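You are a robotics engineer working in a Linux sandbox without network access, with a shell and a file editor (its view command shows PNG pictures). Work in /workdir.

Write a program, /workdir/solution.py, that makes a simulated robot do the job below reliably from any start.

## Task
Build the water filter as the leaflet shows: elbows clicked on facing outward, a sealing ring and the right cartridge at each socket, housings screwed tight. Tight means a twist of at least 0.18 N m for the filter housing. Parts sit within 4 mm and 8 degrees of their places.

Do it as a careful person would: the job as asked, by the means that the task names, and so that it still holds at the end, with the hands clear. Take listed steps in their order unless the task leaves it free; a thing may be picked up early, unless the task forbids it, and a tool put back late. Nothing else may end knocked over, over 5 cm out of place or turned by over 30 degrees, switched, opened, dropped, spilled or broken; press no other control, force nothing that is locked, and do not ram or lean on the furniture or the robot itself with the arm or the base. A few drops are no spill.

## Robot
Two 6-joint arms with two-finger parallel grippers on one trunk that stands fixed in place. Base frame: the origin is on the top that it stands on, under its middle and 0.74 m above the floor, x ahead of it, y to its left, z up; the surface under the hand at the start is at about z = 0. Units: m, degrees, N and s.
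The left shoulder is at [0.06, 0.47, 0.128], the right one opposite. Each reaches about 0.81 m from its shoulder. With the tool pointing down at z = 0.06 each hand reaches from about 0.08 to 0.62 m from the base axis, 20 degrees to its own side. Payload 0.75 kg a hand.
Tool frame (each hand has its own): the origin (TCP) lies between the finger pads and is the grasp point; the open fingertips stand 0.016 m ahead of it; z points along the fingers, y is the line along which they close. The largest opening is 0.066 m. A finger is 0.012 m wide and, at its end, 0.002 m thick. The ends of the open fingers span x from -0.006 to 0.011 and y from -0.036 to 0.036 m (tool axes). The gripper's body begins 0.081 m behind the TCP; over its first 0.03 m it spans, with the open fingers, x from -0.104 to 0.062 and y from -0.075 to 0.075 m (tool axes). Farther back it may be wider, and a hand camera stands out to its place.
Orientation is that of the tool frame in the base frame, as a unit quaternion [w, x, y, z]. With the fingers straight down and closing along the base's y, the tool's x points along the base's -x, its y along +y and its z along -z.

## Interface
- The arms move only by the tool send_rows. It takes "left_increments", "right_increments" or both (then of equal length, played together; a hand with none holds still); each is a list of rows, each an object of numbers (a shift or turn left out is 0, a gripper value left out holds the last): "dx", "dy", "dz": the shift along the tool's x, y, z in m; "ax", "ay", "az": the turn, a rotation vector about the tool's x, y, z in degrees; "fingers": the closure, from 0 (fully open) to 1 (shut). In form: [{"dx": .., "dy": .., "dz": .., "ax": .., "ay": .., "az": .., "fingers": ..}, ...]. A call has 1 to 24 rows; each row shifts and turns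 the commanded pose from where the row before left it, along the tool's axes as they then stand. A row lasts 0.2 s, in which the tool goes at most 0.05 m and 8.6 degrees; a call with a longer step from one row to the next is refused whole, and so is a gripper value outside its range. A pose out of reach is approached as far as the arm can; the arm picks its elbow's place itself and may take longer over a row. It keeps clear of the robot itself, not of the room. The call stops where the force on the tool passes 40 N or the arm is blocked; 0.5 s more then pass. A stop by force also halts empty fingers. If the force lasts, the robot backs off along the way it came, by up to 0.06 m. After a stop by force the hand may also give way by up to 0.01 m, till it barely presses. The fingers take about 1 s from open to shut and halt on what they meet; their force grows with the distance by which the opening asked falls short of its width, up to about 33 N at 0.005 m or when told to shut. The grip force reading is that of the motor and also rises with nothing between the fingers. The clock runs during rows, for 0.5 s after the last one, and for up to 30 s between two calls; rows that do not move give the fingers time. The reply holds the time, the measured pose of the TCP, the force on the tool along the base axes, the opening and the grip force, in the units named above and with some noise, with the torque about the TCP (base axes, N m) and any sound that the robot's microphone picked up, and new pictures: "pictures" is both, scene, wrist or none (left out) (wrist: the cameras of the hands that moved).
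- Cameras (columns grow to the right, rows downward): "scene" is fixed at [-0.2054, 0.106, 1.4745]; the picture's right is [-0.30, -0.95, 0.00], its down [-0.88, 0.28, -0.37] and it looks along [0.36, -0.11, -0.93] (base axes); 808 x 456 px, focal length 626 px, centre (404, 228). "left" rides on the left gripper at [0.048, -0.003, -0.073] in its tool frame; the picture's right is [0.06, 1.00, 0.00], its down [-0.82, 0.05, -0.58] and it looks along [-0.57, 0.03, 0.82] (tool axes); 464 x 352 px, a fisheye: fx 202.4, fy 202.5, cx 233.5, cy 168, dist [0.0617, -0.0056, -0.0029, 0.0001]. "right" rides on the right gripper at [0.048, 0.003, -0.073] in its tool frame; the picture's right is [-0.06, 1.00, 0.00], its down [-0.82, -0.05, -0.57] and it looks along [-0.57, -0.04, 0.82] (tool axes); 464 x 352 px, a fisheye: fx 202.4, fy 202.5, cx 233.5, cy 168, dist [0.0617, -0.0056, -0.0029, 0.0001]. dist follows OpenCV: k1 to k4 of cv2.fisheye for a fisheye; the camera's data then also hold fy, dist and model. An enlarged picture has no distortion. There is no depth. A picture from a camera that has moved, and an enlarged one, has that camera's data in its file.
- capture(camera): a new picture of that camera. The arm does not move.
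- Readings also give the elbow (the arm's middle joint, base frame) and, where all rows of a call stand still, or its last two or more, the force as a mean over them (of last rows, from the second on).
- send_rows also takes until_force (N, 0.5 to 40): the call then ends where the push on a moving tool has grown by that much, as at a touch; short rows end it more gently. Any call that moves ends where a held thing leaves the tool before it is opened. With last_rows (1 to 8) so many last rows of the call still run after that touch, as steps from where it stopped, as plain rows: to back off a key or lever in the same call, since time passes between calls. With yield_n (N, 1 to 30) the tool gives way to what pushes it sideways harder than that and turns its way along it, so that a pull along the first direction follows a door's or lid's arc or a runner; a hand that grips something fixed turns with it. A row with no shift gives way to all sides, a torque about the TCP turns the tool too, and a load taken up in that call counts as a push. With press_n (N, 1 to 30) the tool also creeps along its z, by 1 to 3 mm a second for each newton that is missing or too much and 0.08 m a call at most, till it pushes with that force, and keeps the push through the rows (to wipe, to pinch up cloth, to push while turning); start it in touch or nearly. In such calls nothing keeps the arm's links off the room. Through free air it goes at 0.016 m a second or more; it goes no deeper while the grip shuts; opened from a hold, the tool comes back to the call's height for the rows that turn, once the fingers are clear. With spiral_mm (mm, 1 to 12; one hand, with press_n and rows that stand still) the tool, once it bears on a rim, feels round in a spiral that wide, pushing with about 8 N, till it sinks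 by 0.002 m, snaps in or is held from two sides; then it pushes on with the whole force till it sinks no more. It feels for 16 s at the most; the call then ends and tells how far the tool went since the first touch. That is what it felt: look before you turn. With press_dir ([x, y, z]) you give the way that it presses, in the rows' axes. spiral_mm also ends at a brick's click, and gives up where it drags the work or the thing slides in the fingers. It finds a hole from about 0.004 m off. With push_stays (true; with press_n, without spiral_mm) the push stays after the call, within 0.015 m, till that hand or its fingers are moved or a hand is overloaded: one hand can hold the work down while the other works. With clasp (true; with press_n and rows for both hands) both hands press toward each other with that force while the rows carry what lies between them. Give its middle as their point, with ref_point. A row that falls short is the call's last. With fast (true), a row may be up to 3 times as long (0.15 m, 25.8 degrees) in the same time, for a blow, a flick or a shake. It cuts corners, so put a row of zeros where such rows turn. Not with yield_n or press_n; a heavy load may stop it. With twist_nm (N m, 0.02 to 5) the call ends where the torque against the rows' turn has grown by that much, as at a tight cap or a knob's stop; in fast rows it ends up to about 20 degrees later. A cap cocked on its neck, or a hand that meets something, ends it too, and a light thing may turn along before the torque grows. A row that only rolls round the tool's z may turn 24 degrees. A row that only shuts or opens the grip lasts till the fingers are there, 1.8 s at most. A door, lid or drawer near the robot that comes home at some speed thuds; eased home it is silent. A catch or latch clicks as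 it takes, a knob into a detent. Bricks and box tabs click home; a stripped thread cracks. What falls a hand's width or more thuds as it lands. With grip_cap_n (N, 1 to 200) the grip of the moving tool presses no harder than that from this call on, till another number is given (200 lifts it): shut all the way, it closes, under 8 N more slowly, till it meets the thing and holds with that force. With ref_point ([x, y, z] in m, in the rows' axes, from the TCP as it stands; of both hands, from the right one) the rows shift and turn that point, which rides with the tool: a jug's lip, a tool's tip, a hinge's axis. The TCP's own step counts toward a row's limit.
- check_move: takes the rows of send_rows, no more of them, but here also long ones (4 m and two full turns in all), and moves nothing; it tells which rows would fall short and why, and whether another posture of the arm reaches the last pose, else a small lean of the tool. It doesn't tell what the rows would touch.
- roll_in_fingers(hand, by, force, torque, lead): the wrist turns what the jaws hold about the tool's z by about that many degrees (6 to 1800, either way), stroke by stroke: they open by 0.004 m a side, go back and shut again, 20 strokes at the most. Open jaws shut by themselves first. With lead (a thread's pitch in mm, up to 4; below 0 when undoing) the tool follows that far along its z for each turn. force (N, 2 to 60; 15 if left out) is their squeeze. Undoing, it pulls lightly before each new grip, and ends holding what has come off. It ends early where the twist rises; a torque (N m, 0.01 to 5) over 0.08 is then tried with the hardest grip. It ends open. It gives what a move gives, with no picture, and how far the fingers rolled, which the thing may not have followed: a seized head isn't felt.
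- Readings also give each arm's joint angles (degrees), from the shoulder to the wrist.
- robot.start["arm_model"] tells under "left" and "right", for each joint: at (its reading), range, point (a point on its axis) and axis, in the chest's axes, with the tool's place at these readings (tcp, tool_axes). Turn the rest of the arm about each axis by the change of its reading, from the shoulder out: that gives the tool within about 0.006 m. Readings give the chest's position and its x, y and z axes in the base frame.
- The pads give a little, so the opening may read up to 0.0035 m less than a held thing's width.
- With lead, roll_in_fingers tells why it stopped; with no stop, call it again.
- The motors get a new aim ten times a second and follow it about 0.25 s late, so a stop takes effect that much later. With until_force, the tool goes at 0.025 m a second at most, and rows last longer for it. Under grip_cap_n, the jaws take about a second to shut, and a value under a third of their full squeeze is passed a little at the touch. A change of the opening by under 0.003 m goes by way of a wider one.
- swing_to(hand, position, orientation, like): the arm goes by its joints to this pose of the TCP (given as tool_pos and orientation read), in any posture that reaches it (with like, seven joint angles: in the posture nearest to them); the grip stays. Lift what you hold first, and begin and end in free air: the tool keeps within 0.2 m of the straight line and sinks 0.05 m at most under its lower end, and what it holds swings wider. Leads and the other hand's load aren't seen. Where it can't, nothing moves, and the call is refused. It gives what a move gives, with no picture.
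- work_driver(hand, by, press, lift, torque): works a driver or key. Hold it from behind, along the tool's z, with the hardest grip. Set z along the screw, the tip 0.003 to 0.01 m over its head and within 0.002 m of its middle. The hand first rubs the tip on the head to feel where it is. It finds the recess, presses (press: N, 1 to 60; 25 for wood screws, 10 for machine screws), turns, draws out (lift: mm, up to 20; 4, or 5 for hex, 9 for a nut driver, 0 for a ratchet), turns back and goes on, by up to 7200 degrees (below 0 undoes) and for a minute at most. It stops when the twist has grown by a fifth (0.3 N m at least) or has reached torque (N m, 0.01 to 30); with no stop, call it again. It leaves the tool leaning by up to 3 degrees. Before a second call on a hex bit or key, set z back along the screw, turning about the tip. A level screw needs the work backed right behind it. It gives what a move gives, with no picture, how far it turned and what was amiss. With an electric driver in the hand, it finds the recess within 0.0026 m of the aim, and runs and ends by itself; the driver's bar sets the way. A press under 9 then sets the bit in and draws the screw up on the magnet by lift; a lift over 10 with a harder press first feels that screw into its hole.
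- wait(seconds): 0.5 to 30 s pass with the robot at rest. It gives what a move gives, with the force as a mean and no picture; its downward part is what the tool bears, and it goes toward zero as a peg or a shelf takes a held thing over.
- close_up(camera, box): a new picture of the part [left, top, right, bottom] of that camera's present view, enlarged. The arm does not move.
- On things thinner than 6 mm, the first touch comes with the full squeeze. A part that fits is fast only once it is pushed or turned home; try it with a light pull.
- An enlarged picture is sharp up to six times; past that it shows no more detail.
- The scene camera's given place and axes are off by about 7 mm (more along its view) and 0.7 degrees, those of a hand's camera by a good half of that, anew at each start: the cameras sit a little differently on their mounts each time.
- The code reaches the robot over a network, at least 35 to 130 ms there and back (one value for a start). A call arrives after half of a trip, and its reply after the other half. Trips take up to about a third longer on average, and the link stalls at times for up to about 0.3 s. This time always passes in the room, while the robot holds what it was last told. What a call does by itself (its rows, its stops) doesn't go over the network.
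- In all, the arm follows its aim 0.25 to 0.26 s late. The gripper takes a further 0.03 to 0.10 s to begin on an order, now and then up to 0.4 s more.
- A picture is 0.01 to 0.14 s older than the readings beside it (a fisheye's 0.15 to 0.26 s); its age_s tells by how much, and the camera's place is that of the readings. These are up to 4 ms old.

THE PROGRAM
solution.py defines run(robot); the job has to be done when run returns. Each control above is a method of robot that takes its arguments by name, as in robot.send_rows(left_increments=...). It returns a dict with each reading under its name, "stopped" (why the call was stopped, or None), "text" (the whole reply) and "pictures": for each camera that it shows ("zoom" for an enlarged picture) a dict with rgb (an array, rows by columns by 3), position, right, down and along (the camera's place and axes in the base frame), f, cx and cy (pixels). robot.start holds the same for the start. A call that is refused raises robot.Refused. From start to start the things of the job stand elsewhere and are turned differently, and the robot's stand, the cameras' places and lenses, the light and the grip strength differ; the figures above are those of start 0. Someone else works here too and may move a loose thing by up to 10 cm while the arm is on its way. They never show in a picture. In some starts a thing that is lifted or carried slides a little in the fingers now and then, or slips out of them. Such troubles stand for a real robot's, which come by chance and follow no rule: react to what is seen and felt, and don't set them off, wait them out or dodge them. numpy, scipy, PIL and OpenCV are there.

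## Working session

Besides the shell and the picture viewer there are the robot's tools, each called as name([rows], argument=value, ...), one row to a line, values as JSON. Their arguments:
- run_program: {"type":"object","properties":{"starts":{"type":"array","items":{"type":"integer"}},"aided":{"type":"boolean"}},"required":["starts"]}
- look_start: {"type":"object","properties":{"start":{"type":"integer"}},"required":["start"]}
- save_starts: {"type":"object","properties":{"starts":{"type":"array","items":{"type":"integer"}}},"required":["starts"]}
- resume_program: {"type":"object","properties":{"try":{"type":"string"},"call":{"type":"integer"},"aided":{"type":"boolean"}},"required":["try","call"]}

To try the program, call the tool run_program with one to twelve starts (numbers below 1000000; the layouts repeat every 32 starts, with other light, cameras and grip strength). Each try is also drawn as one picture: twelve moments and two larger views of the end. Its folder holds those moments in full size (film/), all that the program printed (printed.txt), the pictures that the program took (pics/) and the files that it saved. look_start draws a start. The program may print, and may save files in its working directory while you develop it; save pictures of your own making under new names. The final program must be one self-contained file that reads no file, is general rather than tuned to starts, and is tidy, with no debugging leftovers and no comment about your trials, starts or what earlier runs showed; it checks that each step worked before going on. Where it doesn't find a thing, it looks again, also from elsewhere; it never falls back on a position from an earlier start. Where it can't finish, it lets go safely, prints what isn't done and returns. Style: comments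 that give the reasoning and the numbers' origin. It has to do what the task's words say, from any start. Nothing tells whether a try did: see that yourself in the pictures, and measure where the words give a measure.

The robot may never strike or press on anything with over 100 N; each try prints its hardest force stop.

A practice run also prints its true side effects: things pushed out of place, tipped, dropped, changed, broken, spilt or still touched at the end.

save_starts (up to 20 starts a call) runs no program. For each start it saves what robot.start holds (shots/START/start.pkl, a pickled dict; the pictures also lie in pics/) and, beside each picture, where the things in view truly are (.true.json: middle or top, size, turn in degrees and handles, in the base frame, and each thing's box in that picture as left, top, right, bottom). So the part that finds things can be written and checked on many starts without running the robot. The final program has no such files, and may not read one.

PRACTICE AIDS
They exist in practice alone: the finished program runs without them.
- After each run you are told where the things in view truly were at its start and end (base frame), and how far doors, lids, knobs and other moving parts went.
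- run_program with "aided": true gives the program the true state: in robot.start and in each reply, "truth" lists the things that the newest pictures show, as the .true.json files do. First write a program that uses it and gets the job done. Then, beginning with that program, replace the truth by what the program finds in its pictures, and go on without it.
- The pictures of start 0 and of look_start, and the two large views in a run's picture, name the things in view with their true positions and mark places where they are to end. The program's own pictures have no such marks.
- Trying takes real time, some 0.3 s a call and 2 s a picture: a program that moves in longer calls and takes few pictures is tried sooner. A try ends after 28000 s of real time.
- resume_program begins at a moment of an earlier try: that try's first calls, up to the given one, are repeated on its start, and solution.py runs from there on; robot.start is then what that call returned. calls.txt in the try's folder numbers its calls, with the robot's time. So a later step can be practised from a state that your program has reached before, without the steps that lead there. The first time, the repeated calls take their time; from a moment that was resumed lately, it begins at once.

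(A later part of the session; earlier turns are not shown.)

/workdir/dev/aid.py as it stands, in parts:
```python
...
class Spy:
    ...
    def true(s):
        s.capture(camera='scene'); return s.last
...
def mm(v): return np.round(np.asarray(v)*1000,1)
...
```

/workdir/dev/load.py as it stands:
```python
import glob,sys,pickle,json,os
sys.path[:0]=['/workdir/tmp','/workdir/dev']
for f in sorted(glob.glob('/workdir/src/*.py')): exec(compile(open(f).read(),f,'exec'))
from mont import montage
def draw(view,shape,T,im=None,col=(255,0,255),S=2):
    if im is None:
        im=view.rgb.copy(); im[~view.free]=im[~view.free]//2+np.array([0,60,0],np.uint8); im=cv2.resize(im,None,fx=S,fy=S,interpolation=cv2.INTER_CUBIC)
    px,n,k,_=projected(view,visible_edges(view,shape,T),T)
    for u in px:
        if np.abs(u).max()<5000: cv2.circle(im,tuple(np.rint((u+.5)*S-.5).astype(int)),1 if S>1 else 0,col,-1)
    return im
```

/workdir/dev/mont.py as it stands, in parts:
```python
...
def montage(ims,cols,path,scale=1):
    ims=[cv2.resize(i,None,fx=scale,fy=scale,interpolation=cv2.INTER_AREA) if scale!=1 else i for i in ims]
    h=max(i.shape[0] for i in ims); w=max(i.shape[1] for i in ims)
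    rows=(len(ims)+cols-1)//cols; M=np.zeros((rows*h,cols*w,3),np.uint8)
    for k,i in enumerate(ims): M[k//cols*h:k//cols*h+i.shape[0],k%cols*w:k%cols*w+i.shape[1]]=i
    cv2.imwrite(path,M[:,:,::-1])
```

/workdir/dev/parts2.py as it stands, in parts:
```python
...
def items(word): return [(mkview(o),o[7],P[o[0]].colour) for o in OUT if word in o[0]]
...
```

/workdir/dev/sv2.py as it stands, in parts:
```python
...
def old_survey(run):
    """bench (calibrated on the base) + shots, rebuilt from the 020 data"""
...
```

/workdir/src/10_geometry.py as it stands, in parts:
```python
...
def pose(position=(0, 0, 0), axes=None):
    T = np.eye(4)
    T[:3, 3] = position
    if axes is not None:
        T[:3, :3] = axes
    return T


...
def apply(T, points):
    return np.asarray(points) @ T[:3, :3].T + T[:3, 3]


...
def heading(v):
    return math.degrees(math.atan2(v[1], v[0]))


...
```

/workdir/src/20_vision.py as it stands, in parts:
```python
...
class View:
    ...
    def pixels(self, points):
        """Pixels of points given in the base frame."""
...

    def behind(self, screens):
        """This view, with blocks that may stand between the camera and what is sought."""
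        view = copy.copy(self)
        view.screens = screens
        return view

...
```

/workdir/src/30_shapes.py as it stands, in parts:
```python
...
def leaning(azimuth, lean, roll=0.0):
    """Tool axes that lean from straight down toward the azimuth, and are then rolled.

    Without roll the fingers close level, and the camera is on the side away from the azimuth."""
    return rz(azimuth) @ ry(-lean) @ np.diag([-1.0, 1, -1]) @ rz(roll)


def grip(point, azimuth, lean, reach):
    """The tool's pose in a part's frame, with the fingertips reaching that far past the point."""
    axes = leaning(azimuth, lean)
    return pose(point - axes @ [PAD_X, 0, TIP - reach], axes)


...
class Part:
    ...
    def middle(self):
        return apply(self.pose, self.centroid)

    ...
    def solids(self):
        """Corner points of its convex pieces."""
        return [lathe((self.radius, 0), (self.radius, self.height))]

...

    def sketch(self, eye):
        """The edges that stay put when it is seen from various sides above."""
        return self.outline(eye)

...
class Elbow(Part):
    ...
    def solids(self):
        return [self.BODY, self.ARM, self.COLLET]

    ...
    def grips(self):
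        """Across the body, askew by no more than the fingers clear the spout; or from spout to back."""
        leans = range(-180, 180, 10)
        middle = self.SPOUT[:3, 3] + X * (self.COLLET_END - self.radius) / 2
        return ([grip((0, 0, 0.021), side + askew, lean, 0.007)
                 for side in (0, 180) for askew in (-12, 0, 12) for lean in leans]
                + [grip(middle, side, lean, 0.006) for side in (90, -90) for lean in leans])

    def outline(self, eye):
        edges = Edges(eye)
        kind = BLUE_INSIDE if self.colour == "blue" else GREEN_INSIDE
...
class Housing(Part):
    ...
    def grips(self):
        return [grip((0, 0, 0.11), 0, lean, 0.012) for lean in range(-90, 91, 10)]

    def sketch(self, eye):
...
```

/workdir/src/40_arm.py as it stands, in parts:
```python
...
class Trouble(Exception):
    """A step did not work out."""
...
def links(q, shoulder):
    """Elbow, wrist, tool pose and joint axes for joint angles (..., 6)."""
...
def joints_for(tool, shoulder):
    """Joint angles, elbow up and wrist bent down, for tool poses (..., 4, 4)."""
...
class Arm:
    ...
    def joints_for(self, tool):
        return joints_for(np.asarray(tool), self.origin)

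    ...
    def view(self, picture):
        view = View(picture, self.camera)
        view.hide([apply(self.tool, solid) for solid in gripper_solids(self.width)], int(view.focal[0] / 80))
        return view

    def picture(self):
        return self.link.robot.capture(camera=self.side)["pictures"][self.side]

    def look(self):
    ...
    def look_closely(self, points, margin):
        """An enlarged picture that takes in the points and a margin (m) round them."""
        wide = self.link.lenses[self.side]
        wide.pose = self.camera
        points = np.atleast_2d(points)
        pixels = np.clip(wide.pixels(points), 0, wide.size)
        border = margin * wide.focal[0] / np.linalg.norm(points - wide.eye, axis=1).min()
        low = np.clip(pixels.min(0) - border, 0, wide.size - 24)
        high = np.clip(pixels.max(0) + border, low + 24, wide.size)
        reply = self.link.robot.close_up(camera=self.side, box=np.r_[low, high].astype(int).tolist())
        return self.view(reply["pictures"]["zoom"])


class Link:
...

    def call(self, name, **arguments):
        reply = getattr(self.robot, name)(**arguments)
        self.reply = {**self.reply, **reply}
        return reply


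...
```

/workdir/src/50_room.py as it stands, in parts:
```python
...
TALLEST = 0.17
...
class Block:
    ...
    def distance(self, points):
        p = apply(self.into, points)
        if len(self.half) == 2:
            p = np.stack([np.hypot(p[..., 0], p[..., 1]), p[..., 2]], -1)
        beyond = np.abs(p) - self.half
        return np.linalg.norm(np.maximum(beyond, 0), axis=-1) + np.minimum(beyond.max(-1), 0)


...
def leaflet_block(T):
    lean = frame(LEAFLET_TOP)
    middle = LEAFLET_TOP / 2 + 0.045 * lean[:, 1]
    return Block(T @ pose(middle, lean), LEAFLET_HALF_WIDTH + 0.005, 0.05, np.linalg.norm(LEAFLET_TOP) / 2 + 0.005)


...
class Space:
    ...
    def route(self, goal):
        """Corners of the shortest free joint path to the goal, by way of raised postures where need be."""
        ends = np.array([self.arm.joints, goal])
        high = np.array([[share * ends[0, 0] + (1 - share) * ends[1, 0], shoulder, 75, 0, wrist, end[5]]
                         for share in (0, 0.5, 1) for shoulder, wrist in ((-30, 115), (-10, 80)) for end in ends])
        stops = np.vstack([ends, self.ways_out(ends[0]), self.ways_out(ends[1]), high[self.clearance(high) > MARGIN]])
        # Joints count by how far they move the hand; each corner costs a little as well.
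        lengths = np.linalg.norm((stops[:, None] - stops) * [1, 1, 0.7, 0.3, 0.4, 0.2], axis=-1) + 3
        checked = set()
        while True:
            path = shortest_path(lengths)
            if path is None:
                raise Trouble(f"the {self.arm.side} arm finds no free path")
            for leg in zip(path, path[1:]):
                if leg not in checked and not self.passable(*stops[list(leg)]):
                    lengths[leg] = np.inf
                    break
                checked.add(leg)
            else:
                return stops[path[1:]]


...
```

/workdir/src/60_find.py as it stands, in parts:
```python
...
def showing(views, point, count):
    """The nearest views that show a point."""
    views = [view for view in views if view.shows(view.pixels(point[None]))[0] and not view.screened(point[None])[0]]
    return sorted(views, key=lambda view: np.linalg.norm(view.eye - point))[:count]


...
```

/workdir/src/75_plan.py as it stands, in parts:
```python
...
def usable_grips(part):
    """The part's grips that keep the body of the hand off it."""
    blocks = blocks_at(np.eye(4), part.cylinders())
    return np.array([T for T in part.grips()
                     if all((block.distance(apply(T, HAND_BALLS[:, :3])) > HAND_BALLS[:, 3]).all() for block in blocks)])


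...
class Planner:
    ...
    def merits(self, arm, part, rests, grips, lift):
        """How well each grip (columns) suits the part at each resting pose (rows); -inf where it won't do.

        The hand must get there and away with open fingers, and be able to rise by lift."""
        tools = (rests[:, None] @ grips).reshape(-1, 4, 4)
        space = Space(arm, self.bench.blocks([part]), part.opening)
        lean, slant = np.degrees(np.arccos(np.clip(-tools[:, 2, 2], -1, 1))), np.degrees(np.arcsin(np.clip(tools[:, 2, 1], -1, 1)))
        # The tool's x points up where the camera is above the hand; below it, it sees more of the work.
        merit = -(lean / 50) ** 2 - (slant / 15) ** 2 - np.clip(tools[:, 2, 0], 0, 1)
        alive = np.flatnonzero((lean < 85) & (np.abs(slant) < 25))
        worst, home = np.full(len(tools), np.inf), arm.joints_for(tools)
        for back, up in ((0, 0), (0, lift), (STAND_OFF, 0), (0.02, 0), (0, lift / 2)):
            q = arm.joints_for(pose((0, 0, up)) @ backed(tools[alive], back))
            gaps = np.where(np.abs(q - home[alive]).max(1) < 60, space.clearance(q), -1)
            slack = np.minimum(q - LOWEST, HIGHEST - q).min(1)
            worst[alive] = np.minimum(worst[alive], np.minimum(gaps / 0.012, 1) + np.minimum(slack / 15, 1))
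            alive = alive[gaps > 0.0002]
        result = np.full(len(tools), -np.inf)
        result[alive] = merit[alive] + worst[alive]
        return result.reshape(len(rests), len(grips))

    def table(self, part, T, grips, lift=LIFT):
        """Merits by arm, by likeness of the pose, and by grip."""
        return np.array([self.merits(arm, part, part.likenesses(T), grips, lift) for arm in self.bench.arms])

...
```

View /workdir/tmp/a.png

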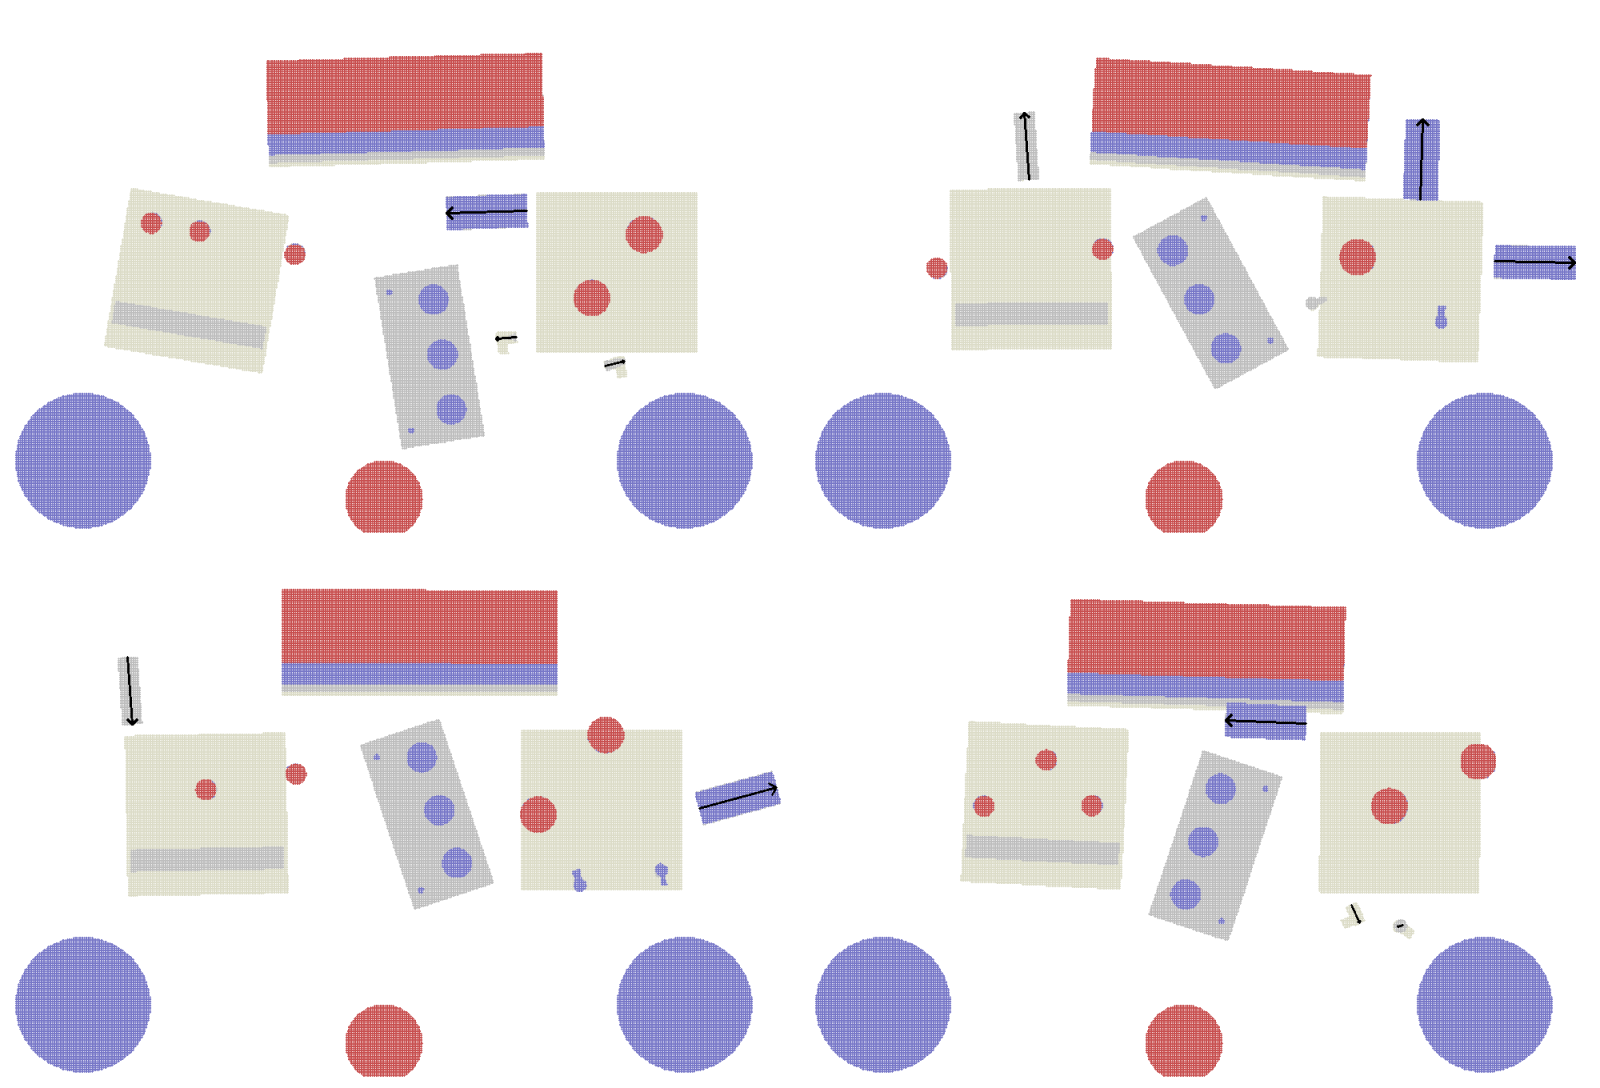

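```bash
cd /workdir; python3 - <<'E'
import re
p='src/30_shapes.py'; s=open(p).read()
s=s.replace('''def grip(point, azimuth, lean, reach):
    """The tool's pose in a part's frame, with the fingertips reaching that far past the point."""
    axes = leaning(azimuth, lean)
''','''def grip(point, azimuth, lean, reach, roll=0):
    """The tool's pose in a part's frame, with the fingertips reaching that far past the point."""
    axes = leaning(azimuth, lean, roll)
''')
s=s.replace('''        """Across the body, askew by no more than the fingers clear the spout; or from spout to back."""
''','''        """Across the body, askew by no more than the fingers clear the spout; from spout to back; from top to foot."""
''')
s=s.replace('''                + [grip(middle, side, lean, 0.006) for side in (90, -90) for lean in leans])
''','''                + [grip(middle, side, lean, 0.006) for side in (90, -90) for lean in leans]
                + [grip(Z * self.height / 2, side + askew, 90, 0.005, roll)
                   for side in (90, -90) for askew in (-20, 0, 20) for roll in (90, -90)])
''')
s=s.replace('''        return [grip((0, 0, 0.11), 0, lean, 0.012) for lean in range(-90, 91, 10)]
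''','''        """By the cap; or, to shift it where the cap is out of reach, lower down and less deep."""
        return ([grip((0, 0, 0.11), 0, lean, 0.012) for lean in range(-90, 91, 10)]
                + [grip((0, 0, z), 0, side * lean, 0.007) for z in (0.03, 0.06, 0.09)
                   for side in (1, -1) for lean in (70, 90, 110)])
''')
s=s.replace('''    def sketch(self, eye):
        """The edges that stay put when it is seen from various sides above."""''','''    def span(self, grip_pose):
        """Its width between the fingers."""
        return np.ptp(np.vstack(self.solids()) @ grip_pose[:3, 1])

    def sketch(self, eye):
        """The edges that stay put when it is seen from various sides above."""''')
open(p,'w').write(s)
E
cd dev; cat > pl3.py <<'E'
from sv2 import *
b=pickle.load(open(f'/workdir/tmp/bench4.pkl','rb')); p=[h for h in b.housings if h.tilt>30][0]
print(np.round(b.leaflet[:3,3],3),heading(b.leaflet[:3,0]),[ (t['centre'],t['yaw'],t['size']) for t in b.truth if t['name']=='leaflet' or (t['name']=='filter housing' and t['tilt']>30)])
print(mm(apply(inv(b.leaflet),[p.pose[:3,3],apply(p.pose,[0,0,.125])])), 'gap to block',mm(leaflet_block(b.leaflet).distance(apply(p.pose,[[0,0,z] for z in (0,.06,.125)]))))
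g=usable_grips(p); P=Planner(b); t=P.table(p,p.pose,g); print(np.isfinite(t).sum((1,2)),t.max((1,2)))
E
python3 pl3.py; timeout 500 python3 pl1.py 1 11 16 4
```

```text
[ 0.525 -0.033  0.002] -91.67239774857163 [([0.5, -0.127, 0.027], 178.0, [0.056, 0.056, 0.125]), ([0.618, -0.033, 0.133], -91.0, [0.42, 0.193, 0.265])]
[[158.2 -20.5  27.9]
 [ 33.2 -19.3  29.4]] gap to block [26.5 26.3 26.1]
[0 0] [-inf -inf]
1 be/6.7r30[10s]>U1.5l0 | ge/9.9r0[11s]>L6.5l40>U1.9l10 | sr 3.2l10 | sr 3.2l9 | sr 3.2l11 | mc 1.8l9 | cc 1.8l19 | sc 1.8l19 | fh 1.6r0 | fh 1.6r0 | fh/4.4r20[8s]
11 be 2.0r0 | ge 1.6r10 | sr 3.0l1 | sr 2.9l1 | sr 3.0l1 | sc/4.2l29[6s] | cc 1.6l9 | mc 1.6l9 | fh/5.1r26[6s] | fh 1.6r10 | fh/5.3r1[7s]>L3.8r30[7s]
16 be 1.8r20 | ge 1.5r0 | sr 3.5l19 | sr 3.6l20 | sr 4.0l19 | mc/5.0l19[7s] | cc 2.2l30 | sc 2.3l29 | fh/5.3r0[10s]>L3.8r40[5s] | fh 1.6r10 | fh 1.6r0
4 be/7.1r30[6s]>U1.5r0 | ge/11.6r40[10s]>L6.1l30[7s] | sr 3.5l19 | sr 3.0l1 | sr 3.1l1 | mc 2.2l29 | cc 1.6l9 | sc 1.6l9 | fh 1.6r10 | fh/NONE | fh 1.8r20
```

```bash
cd /workdir/dev; cat > lk4.py <<'E'
from sv2 import *
link,arms,C,shots,T=old_survey('020_start4'); b=pickle.load(open(f'/workdir/tmp/bench4.pkl','rb')); p=[h for h in b.housings if h.tilt>30][0]
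C.state[:]=b.calibration.state
vs=showing([a.view(pic) for a,pic in shots],p.middle,4); ims=[]
for v in vs:
    u=v.pixels(p.middle[None])[0].astype(int); im=draw(v,leaflet_outline,b.leaflet,S=5); im=np.pad(im,((300,300),(300,300),(0,0))); ims.append(im[u[1]*5:u[1]*5+600,u[0]*5:u[0]*5+600])
montage(ims,4,'/workdir/tmp/a.png',.7)
E
python3 lk4.py; python3 - <<'E'
import json,glob,numpy as np
for k in range(32):
    T={}
    for f in glob.glob(f'/workdir/shots/{k}/pics/*.true.json'):
        d=json.load(open(f)); d=d if isinstance(d,list) else d.get('things',d)
        for t in d: T[(t['name'],tuple(t['centre']))]=t
    L=[t for t in T.values() if t['name']=='leaflet']
    print(k,'L',L[0]['centre'][:2] if L else None,' '.join(f"{t['name'][:3]}{t['name'].split()[1][0]}({t['centre'][0]:.2f},{t['centre'][1]:.2f},y{t['yaw']:.0f},t{t['tilt']:.0f})" for t in T.values() if t['tilt']>5 and t['name']!='leaflet' and 'shirt' not in t['name']),len(T))
E
```

```text
0 L [0.614, -0.072] filh(0.53,-0.52,y-137,t90) blue(0.36,-0.19,y-19,t93) 15
1 L [0.62, -0.039] filh(0.45,-0.16,y2,t90) blue(0.24,-0.19,y6,t93) gree(0.20,-0.36,y-171,t93) 15
2 L [0.629, -0.111] carc(0.37,0.11,y-36,t75) 15
3 L [0.62, -0.011]  15
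4 L [0.618, -0.033] filh(0.50,-0.13,y178,t90) blue(0.20,-0.26,y-67,t93) gree(0.18,-0.34,y-147,t180) 15
5 L [0.634, 0.035] gree(0.18,-0.27,y108,t93) 15
6 L [0.615, -0.054]  15
7 L [0.625, -0.05] carc(0.36,0.06,y-178,t90) 15
8 L [0.616, 0.0] filh(0.51,-0.48,y-146,t90) 15
9 L [0.616, -0.017] memc(0.45,0.47,y171,t90) 15
10 L [0.615, -0.049] memc(0.43,0.43,y-13,t90) blue(0.19,-0.21,y-77,t93) 15
11 L [0.606, -0.07] sedc(0.55,0.24,y94,t90) filh(0.53,-0.37,y-92,t90) filh(0.37,-0.55,y-1,t90) 15
12 L [0.611, -0.068] filh(0.34,-0.55,y2,t90) 15
13 L [0.614, -0.091] filh(0.37,-0.54,y177,t90) 15
14 L [0.605, 0.047] carc(0.43,0.07,y10,t90) filh(0.55,-0.34,y95,t90) 15
15 L [0.629, -0.077]  15
16 L [0.629, -0.051] memc(0.53,0.40,y-85,t90) filh(0.38,-0.55,y16,t90) 15
17 L [0.627, -0.018] filh(0.53,-0.41,y-102,t90) 15
18 L [0.626, -0.044]  15
19 L [0.61, 0.057] carc(0.43,0.11,y-117,t90) filh(0.53,-0.32,y-95,t90) 15
20 L [0.611, -0.01] filh(0.53,-0.30,y-88,t90) filh(0.37,-0.54,y-3,t90) blue(0.26,-0.19,y-125,t93) 15
21 L [0.622, -0.043]  15
22 L [0.63, -0.065]  15
23 L [0.613, -0.078]  15
24 L [0.62, -0.041]  15
25 L [0.63, 0.028]  15
26 L [0.616, -0.063] carc(0.47,0.12,y65,t90) 15
27 L [0.58, -0.072] sedc(0.53,0.21,y-95,t90) memc(0.47,0.41,y167,t90) filh(0.31,-0.52,y179,t90) 15
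28 L [0.623, -0.06] filh(0.54,-0.35,y90,t90) 15
29 L [0.604, 0.049]  15
30 L [0.603, -0.085] memc(0.41,0.45,y176,t90) filh(0.42,-0.52,y-175,t90) 15
31 L [0.613, -0.023] filh(0.55,-0.33,y-93,t90) 15
```

View /workdir/tmp/a.png

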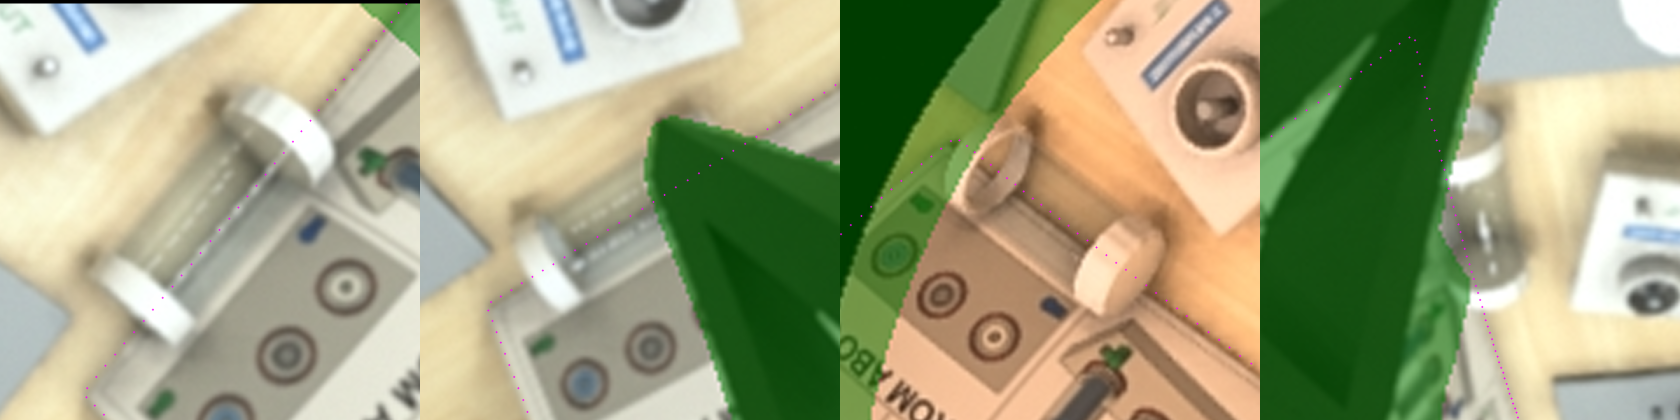

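```bash
cd /workdir; python3 - <<'E'
p='src/75_plan.py'; s=open(p).read()
s=s.replace("alive = np.flatnonzero((lean < 85) & (np.abs(slant) < 25))","alive = np.flatnonzero((lean < 85) & (np.abs(slant) < 38))")
s=s.replace("- (slant / 15) ** 2 -","- (slant / 18) ** 2 -")
open(p,'w').write(s)

p='src/50_room.py'; s=open(p).read()
s=s.replace('''        checked = set()
        while True:
''','''        if self.arm.holding is None:
            # Things may have been moved since they were seen, so an empty hand would rather cross above them all.
            places = links(stops, self.arm.origin)[2][:, :3, 3]
            low = np.maximum(TALLEST + 0.04 - places[:, 2], 0)
            lengths += 1500 * (low[:, None] + low) * np.linalg.norm((places[:, None] - places)[..., :2], axis=-1)
        checked = set()
        while True:
''')
open(p,'w').write(s)

p='src/20_vision.py'; s=open(p).read()
s=s.replace('''    def behind(self, screens):
''','''    def shrunk(self, factor):
        view = copy.copy(self)
        view.size = self.size // factor
        kept = np.s_[:view.size[1] * factor, :view.size[0] * factor]
        view.log = cv2.resize(self.log[kept], tuple(view.size.tolist()), interpolation=cv2.INTER_AREA)
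        view.free, view._blurred = self.free[kept][::factor, ::factor], {}
        view.focal, view.centre = self.focal / factor, (self.centre + 0.5) / factor - 0.5
        return view

    def behind(self, screens):
''')
open(p,'w').write(s)

p='src/40_arm.py'; s=open(p).read()
s=s.replace('''        return self.link.robot.capture(camera=self.side)["pictures"][self.side]
''','''        return self.link.ask("capture", camera=self.side)["pictures"][self.side]
''')
s=s.replace('''        reply = self.link.robot.close_up(camera=self.side, box=np.r_[low, high].astype(int).tolist())
''','''        reply = self.link.ask("close_up", camera=self.side, box=np.r_[low, high].astype(int).tolist())
''')
s=s.replace('''    def call(self, name, **arguments):
        reply = getattr(self.robot, name)(**arguments)
        self.reply''','''    def ask(self, name, **arguments):
        try:
            return getattr(self.robot, name)(**arguments)
        except self.robot.Refused as refusal:
            raise Trouble(f"the robot refused {name}: {refusal}") from refusal

    def call(self, name, **arguments):
        reply = self.ask(name, **arguments)
        self.reply''')
open(p,'w').write(s)
E
cd dev; timeout 500 python3 pl1.py 4; grep -h -A3 roll_in ../runs/019*/spy.txt | cut -c1-420 | head -20; python3 - <<'E'
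import glob,json
from PIL import Image
for f in sorted(glob.glob('/workdir/runs/017*/pics/*zoom*.png'))[:6]:
    d=json.load(open(f[:-4]+'.json')); print(Image.open(f).size,{k:d[k] for k in d if k in('f','cx','cy')})
E
ls ../runs | tail -22 | tr '\n' ' '
```

```text
4 be/7.1r30>U1.5r0 | ge/11.6r40[10s]>L6.1l30[8s] | sr 3.5l19 | sr 3.0l1 | sr 3.1l1 | mc 2.2l29 | cc 1.6l9 | sc 1.6l9 | fh 1.6r10 | fh/10.7r36[10s]>L3.8r30[8s] | fh 1.8r20
(464, 464) {'f': 505.1, 'cx': 235.0, 'cy': 398.7}
(464, 464) {'f': 300.6, 'cx': 233.1, 'cy': 292.6}
011_start3 012_start21 012_start3 013_start3 014_start21 015_start3 016_start21 017_start21 018_start21 019_start21 020_start0 020_start1 020_start10 020_start11 020_start14 020_start16 020_start19 020_start2 020_start4 020_start5 020_start7 020_start9 
```

```bash
cd /workdir; ls runs/019_start21 runs/017_start21; grep -h "roll_in" runs/01[789]*/spy.txt runs/019*/calls.txt | cut -c1-520 | head -12; grep -h ">>" runs/019*/spy.txt | cut -c1-250 | head -40
```

```text
runs/017_start21:
calls.txt
ck_179.pkl
film
film.png
pics
printed.txt
s0.png
s1.png
solution.py
spy.txt
v0.png

runs/019_start21:
calls.txt
film
film.png
pics
printed.txt
solution.py
spy.txt
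#182 t=314.6 roll_in_fingers {'hand': 'left', 'by': 360, 'force': 15, 'torque': 0.25, 'lead': 3} [0.2899, 0.0297, 0.1317] F[0.9, 0.8, 1.7] M[0.08, 0.06, -0.01] w=0.0662 fingers rolled: 360.0 | strokes: 4
#186 t=356.2 roll_in_fingers {'hand': 'left', 'by': 360, 'force': 15, 'torque': 0.25, 'lead': 3} [0.2863, 0.0338, 0.1376] F[-1.3, 4.1, -0.4] M[-0.12, -0.02, 0.0] w=0.0662 fingers rolled: 360.0 | strokes: 3
#190 t=376.8 roll_in_fingers {'hand': 'left', 'by': 360, 'force': 15, 'torque': 0.25, 'lead': 3} [0.2852, 0.0332, 0.1405] F[-0.5, -0.4, -0.1] M[-0.11, -0.01, -0.01] w=0.0662 fingers rolled: 8.0 | strokes: 2 | stopped: the twist at the wrist rose to the torque asked for
182 314.6 s roll_in_fingers
186 356.2 s roll_in_fingers
190 376.8 s roll_in_fingers
>> shut M [ 0.59 -0.04  0.05] F [ 0.3 -2.4  3.5] q6 -34.5 w 0.0528 [([0.283, 0.029, 0.097], 16.0), ([0.286, 0.009, 0.027], 7.0)]
>> 0 M [ 0.51 -0.11  0.29] F [-0.5 -1.9  2.1] q6 -34.5 w 0.0528 [([0.283, 0.029, 0.097], 16.0), ([0.286, 0.009, 0.027], 7.0)]
>> 1 M [-0.27 -0.03  0.5 ] F [-2.2  2.4  0.5] q6 -34.3 w 0.0528 [([0.283, 0.029, 0.097], 15.0), ([0.286, 0.009, 0.027], 7.0)]
>> 2 M [-0.25 -0.05  0.73] F [-2.5  3.  -0.5] q6 -33.6 w 0.0528 [([0.283, 0.029, 0.097], 15.0), ([0.286, 0.009, 0.027], 7.0)]
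>> 3 M [-0.07 -0.11  0.88] F [-2.8  1.3 -0.2] q6 -32.1 w 0.0528 [([0.283, 0.029, 0.097], 14.0), ([0.286, 0.009, 0.027], 7.0)]
>> 4 M [-0.1  -0.1   0.93] F [-2.7  1.6 -0.1] q6 -30.7 w 0.0528 [([0.283, 0.029, 0.097], 14.0), ([0.286, 0.009, 0.027], 7.0)]
>> 5 M [-0.15  0.02  0.99] F [-3.7  3.2 -0.2] q6 -29.2 w 0.0529 [([0.283, 0.029, 0.097], 14.0), ([0.286, 0.009, 0.027], 7.0)]
>> 6 M [ 0.25 -0.07  0.99] F [-1.  -2.6  2.8] q6 -27.1 w 0.0532 [([0.283, 0.029, 0.097], 13.0), ([0.286, 0.009, 0.027], 7.0)]
>> 7 M [-0.08 -0.02  1.01] F [-3.7  3.2  0.9] q6 -25.1 w 0.0536 [([0.283, 0.029, 0.097], 13.0), ([0.286, 0.009, 0.027], 7.0)]
>> 8 M [ 0.15 -0.12  1.08] F [-2.4  1.4  5.2] q6 -23.3 w 0.0536 [([0.283, 0.029, 0.097], 13.0), ([0.286, 0.009, 0.027], 7.0)]
>> 9 M [-0.1   0.1   0.93] F [-2.6  2.   1.6] q6 -21.1 w 0.0537 [([0.284, 0.029, 0.097], 12.0), ([0.286, 0.009, 0.027], 7.0)]
>> 10 M [ 0.01 -0.13  0.59] F [-4.3  6.2  1.6] q6 -16.2 w 0.0534 [([0.284, 0.028, 0.098], 12.0), ([0.286, 0.008, 0.027], 6.0)]
>> 11 M [-0.15  0.21  0.69] F [-3.4  6.2  1.8] q6 -15.3 w 0.0531 [([0.284, 0.028, 0.097], 11.0), ([0.286, 0.008, 0.027], 6.0)]
>> 12 M [0.09 0.09 0.61] F [-2.5  5.   4.5] q6 -12.8 w 0.0525 [([0.285, 0.028, 0.098], 11.0), ([0.287, 0.008, 0.027], 6.0)]
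>> 13 M [0.01 0.14 0.63] F [-2.   2.5  3. ] q6 -10.7 w 0.0522 [([0.286, 0.027, 0.097], 10.0), ([0.288, 0.007, 0.027], 5.0)]
>> 14 M [0.08 0.09 0.59] F [-3.4  6.5  0.8] q6 -8.4 w 0.0519 [([0.286, 0.026, 0.097], 10.0), ([0.288, 0.006, 0.027], 5.0)]
>> 15 M [0.17 0.02 0.54] F [-0.9  3.1  1.1] q6 -6.0 w 0.0516 [([0.287, 0.025, 0.097], 9.0), ([0.289, 0.005, 0.027], 4.0)]
>> 16 M [-0.11  0.13  0.73] F [-3.5  3.7  1.7] q6 -5.4 w 0.0516 [([0.287, 0.025, 0.097], 9.0), ([0.289, 0.005, 0.027], 4.0)]
>> 17 M [-0.07 -0.07  0.78] F [-3.8  7.8  0.7] q6 -3.7 w 0.0515 [([0.287, 0.025, 0.097], 9.0), ([0.289, 0.005, 0.027], 4.0)]
>> 18 M [-0.1  -0.04  0.85] F [-4.1  7.4 -0.3] q6 -2.0 w 0.0515 [([0.288, 0.024, 0.097], 9.0), ([0.289, 0.004, 0.027], 4.0)]
>> 19 M [-0.18  0.02  0.82] F [-4.2  6.5  0. ] q6 0.2 w 0.0516 [([0.288, 0.023, 0.097], 8.0), ([0.29, 0.003, 0.027], 3.0)]
>> 20 M [ 0.03 -0.06  0.63] F [-2.8  5.8  0.5] q6 3.2 w 0.0513 [([0.289, 0.023, 0.097], 8.0), ([0.29, 0.003, 0.027], 3.0)]
>> 21 M [-0.03 -0.22  0.84] F [-4.8  8.1 -0.6] q6 4.1 w 0.0505 [([0.289, 0.023, 0.097], 7.0), ([0.29, 0.003, 0.027], 3.0)]
>> back M [ 0.03  0.34 -0.02] F [-2.3  5.4  3. ] q6 4.2 w 0.0505 [([0.289, 0.023, 0.097], 7.0), ([0.29, 0.003, 0.027], 3.0)]
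>> open M [ 0.05 -0.01 -0.02] F [-0.4  0.   0.5] q6 4.1 w 0.0659 [([0.289, 0.023, 0.097], 7.0), ([0.29, 0.003, 0.027], 3.0)]
```

```bash
cd /workdir/dev; cat > reach.py <<'E'
from aid import *
for k in range(32):
    st=pickle.load(open(f'/workdir/shots/{k}/start.pkl','rb')); T={}
    for f in glob.glob(f'/workdir/shots/{k}/pics/*.true.json'):
        d=json.load(open(f)); d=d if isinstance(d,list) else d.get('things',d)
        for t in d: T[t['name']]=t
    t=[v for n,v in T.items() if 'base' in n][0]; B=pose([*t['centre'][:2],0],rz(t['yaw']))
    o=[]
    for c in SOCKETS:
        p=apply(B,[*c,.16]); best=[]
        for s in SIDES:
            sh=np.add(st['chest position'],st['arm_model'][s]['point'][1]); q=joints_for(pose(p,leaning(heading(p-sh),0)),sh); best.append((q[2],q[1],q[4],s[0]))
        q=max(best); o.append(f"({p[0]:.2f},{p[1]:.2f}) {q[3]} sh{q[1]:.0f} el{q[0]:.0f}")
    print(k,round(t['yaw']),' | '.join(o))
print(st['arm_model']['right']['range'])
E
python3 reach.py
```

```text
0 166 (0.33,-0.03) r sh34 el53 | (0.25,-0.01) r sh28 el62 | (0.16,0.01) l sh23 el71
1 -172 (0.31,-0.08) r sh21 el74 | (0.22,-0.09) r sh11 el89 | (0.14,-0.10) r sh4 el98
2 -90 (0.34,0.04) l sh32 el56 | (0.34,-0.04) r sh33 el55 | (0.34,-0.13) r sh17 el81
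3 4 (0.14,-0.05) r sh14 el84 | (0.23,-0.04) r sh21 el75 | (0.32,-0.04) r sh30 el59
4 -18 (0.23,-0.00) r sh29 el61 | (0.31,-0.03) r sh32 el57 | (0.40,-0.06) r sh39 el44
5 43 (0.27,-0.08) r sh18 el79 | (0.33,-0.02) r sh38 el46 | (0.40,0.04) l sh43 el36
6 -9 (0.21,-0.01) r sh26 el66 | (0.30,-0.02) r sh32 el57 | (0.39,-0.04) r sh43 el37
7 68 (0.14,-0.12) r sh1 el102 | (0.17,-0.04) r sh17 el80 | (0.21,0.04) l sh19 el77
8 -19 (0.24,0.04) l sh22 el72 | (0.33,0.01) l sh38 el45 | (0.41,-0.02) l sh58 el11
9 51 (0.21,-0.10) r sh9 el92 | (0.27,-0.03) r sh26 el67 | (0.32,0.03) l sh32 el57
10 3 (0.16,-0.06) r sh14 el85 | (0.25,-0.05) r sh20 el75 | (0.33,-0.05) r sh30 el59
11 29 (0.23,-0.07) r sh16 el81 | (0.31,-0.02) r sh32 el55 | (0.39,0.02) l sh51 el21
12 -167 (0.33,-0.00) r sh42 el39 | (0.25,-0.02) r sh26 el66 | (0.16,-0.04) r sh16 el81
13 163 (0.32,-0.10) r sh19 el78 | (0.23,-0.07) r sh15 el83 | (0.15,-0.05) r sh15 el84
14 74 (0.13,-0.12) r sh1 el102 | (0.15,-0.03) r sh17 el80 | (0.17,0.05) l sh16 el82
15 21 (0.24,-0.08) r sh15 el84 | (0.32,-0.05) r sh29 el62 | (0.40,-0.01) l sh57 el11
16 -161 (0.44,-0.06) r sh55 el13 | (0.36,-0.09) r sh26 el66 | (0.27,-0.11) r sh12 el88
17 -179 (0.36,-0.10) r sh25 el67 | (0.28,-0.10) r sh15 el84 | (0.19,-0.10) r sh7 el94
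18 -11 (0.15,-0.06) r sh12 el88 | (0.23,-0.08) r sh14 el85 | (0.32,-0.10) r sh19 el77
19 169 (0.33,-0.09) r sh21 el75 | (0.24,-0.08) r sh15 el83 | (0.15,-0.06) r sh13 el87
20 -25 (0.23,0.05) l sh19 el77 | (0.31,0.01) l sh35 el50 | (0.39,-0.02) r sh50 el23
21 6 (0.20,0.02) l sh23 el71 | (0.28,0.03) l sh28 el62 | (0.37,0.04) l sh39 el45
22 -12 (0.23,-0.04) r sh22 el73 | (0.31,-0.05) r sh27 el65 | (0.40,-0.07) r sh36 el50
23 -9 (0.19,0.02) l sh22 el73 | (0.28,0.01) l sh32 el56 | (0.37,-0.00) r sh50 el23
24 162 (0.32,-0.04) r sh31 el59 | (0.24,-0.01) r sh28 el64 | (0.15,0.02) l sh21 el74
25 33 (0.16,-0.08) r sh10 el90 | (0.23,-0.03) r sh23 el71 | (0.30,0.02) l sh33 el55
26 17 (0.19,-0.05) r sh17 el80 | (0.27,-0.02) r sh28 el62 | (0.35,0.00) l sh46 el32
27 -163 (0.33,-0.02) r sh37 el47 | (0.24,-0.04) r sh22 el73 | (0.16,-0.07) r sh12 el88
28 -143 (0.38,-0.01) l sh57 el11 | (0.32,-0.06) r sh25 el67 | (0.25,-0.11) r sh9 el91
29 -101 (0.41,0.03) r sh58 el11 | (0.40,-0.05) r sh39 el43 | (0.38,-0.14) r sh20 el75
30 -26 (0.22,0.03) l sh23 el70 | (0.30,-0.01) r sh34 el53 | (0.38,-0.05) r sh37 el47
31 -156 (0.32,-0.02) r sh35 el51 | (0.25,-0.06) r sh19 el77 | (0.17,-0.09) r sh7 el94
[[-175.0, 175.0], [-104.0, 70.0], [0.0, 0.0], [2.0, 178.0], [-175.0, 175.0], [-105.0, 126.0], [-175.0, 175.0]]
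```

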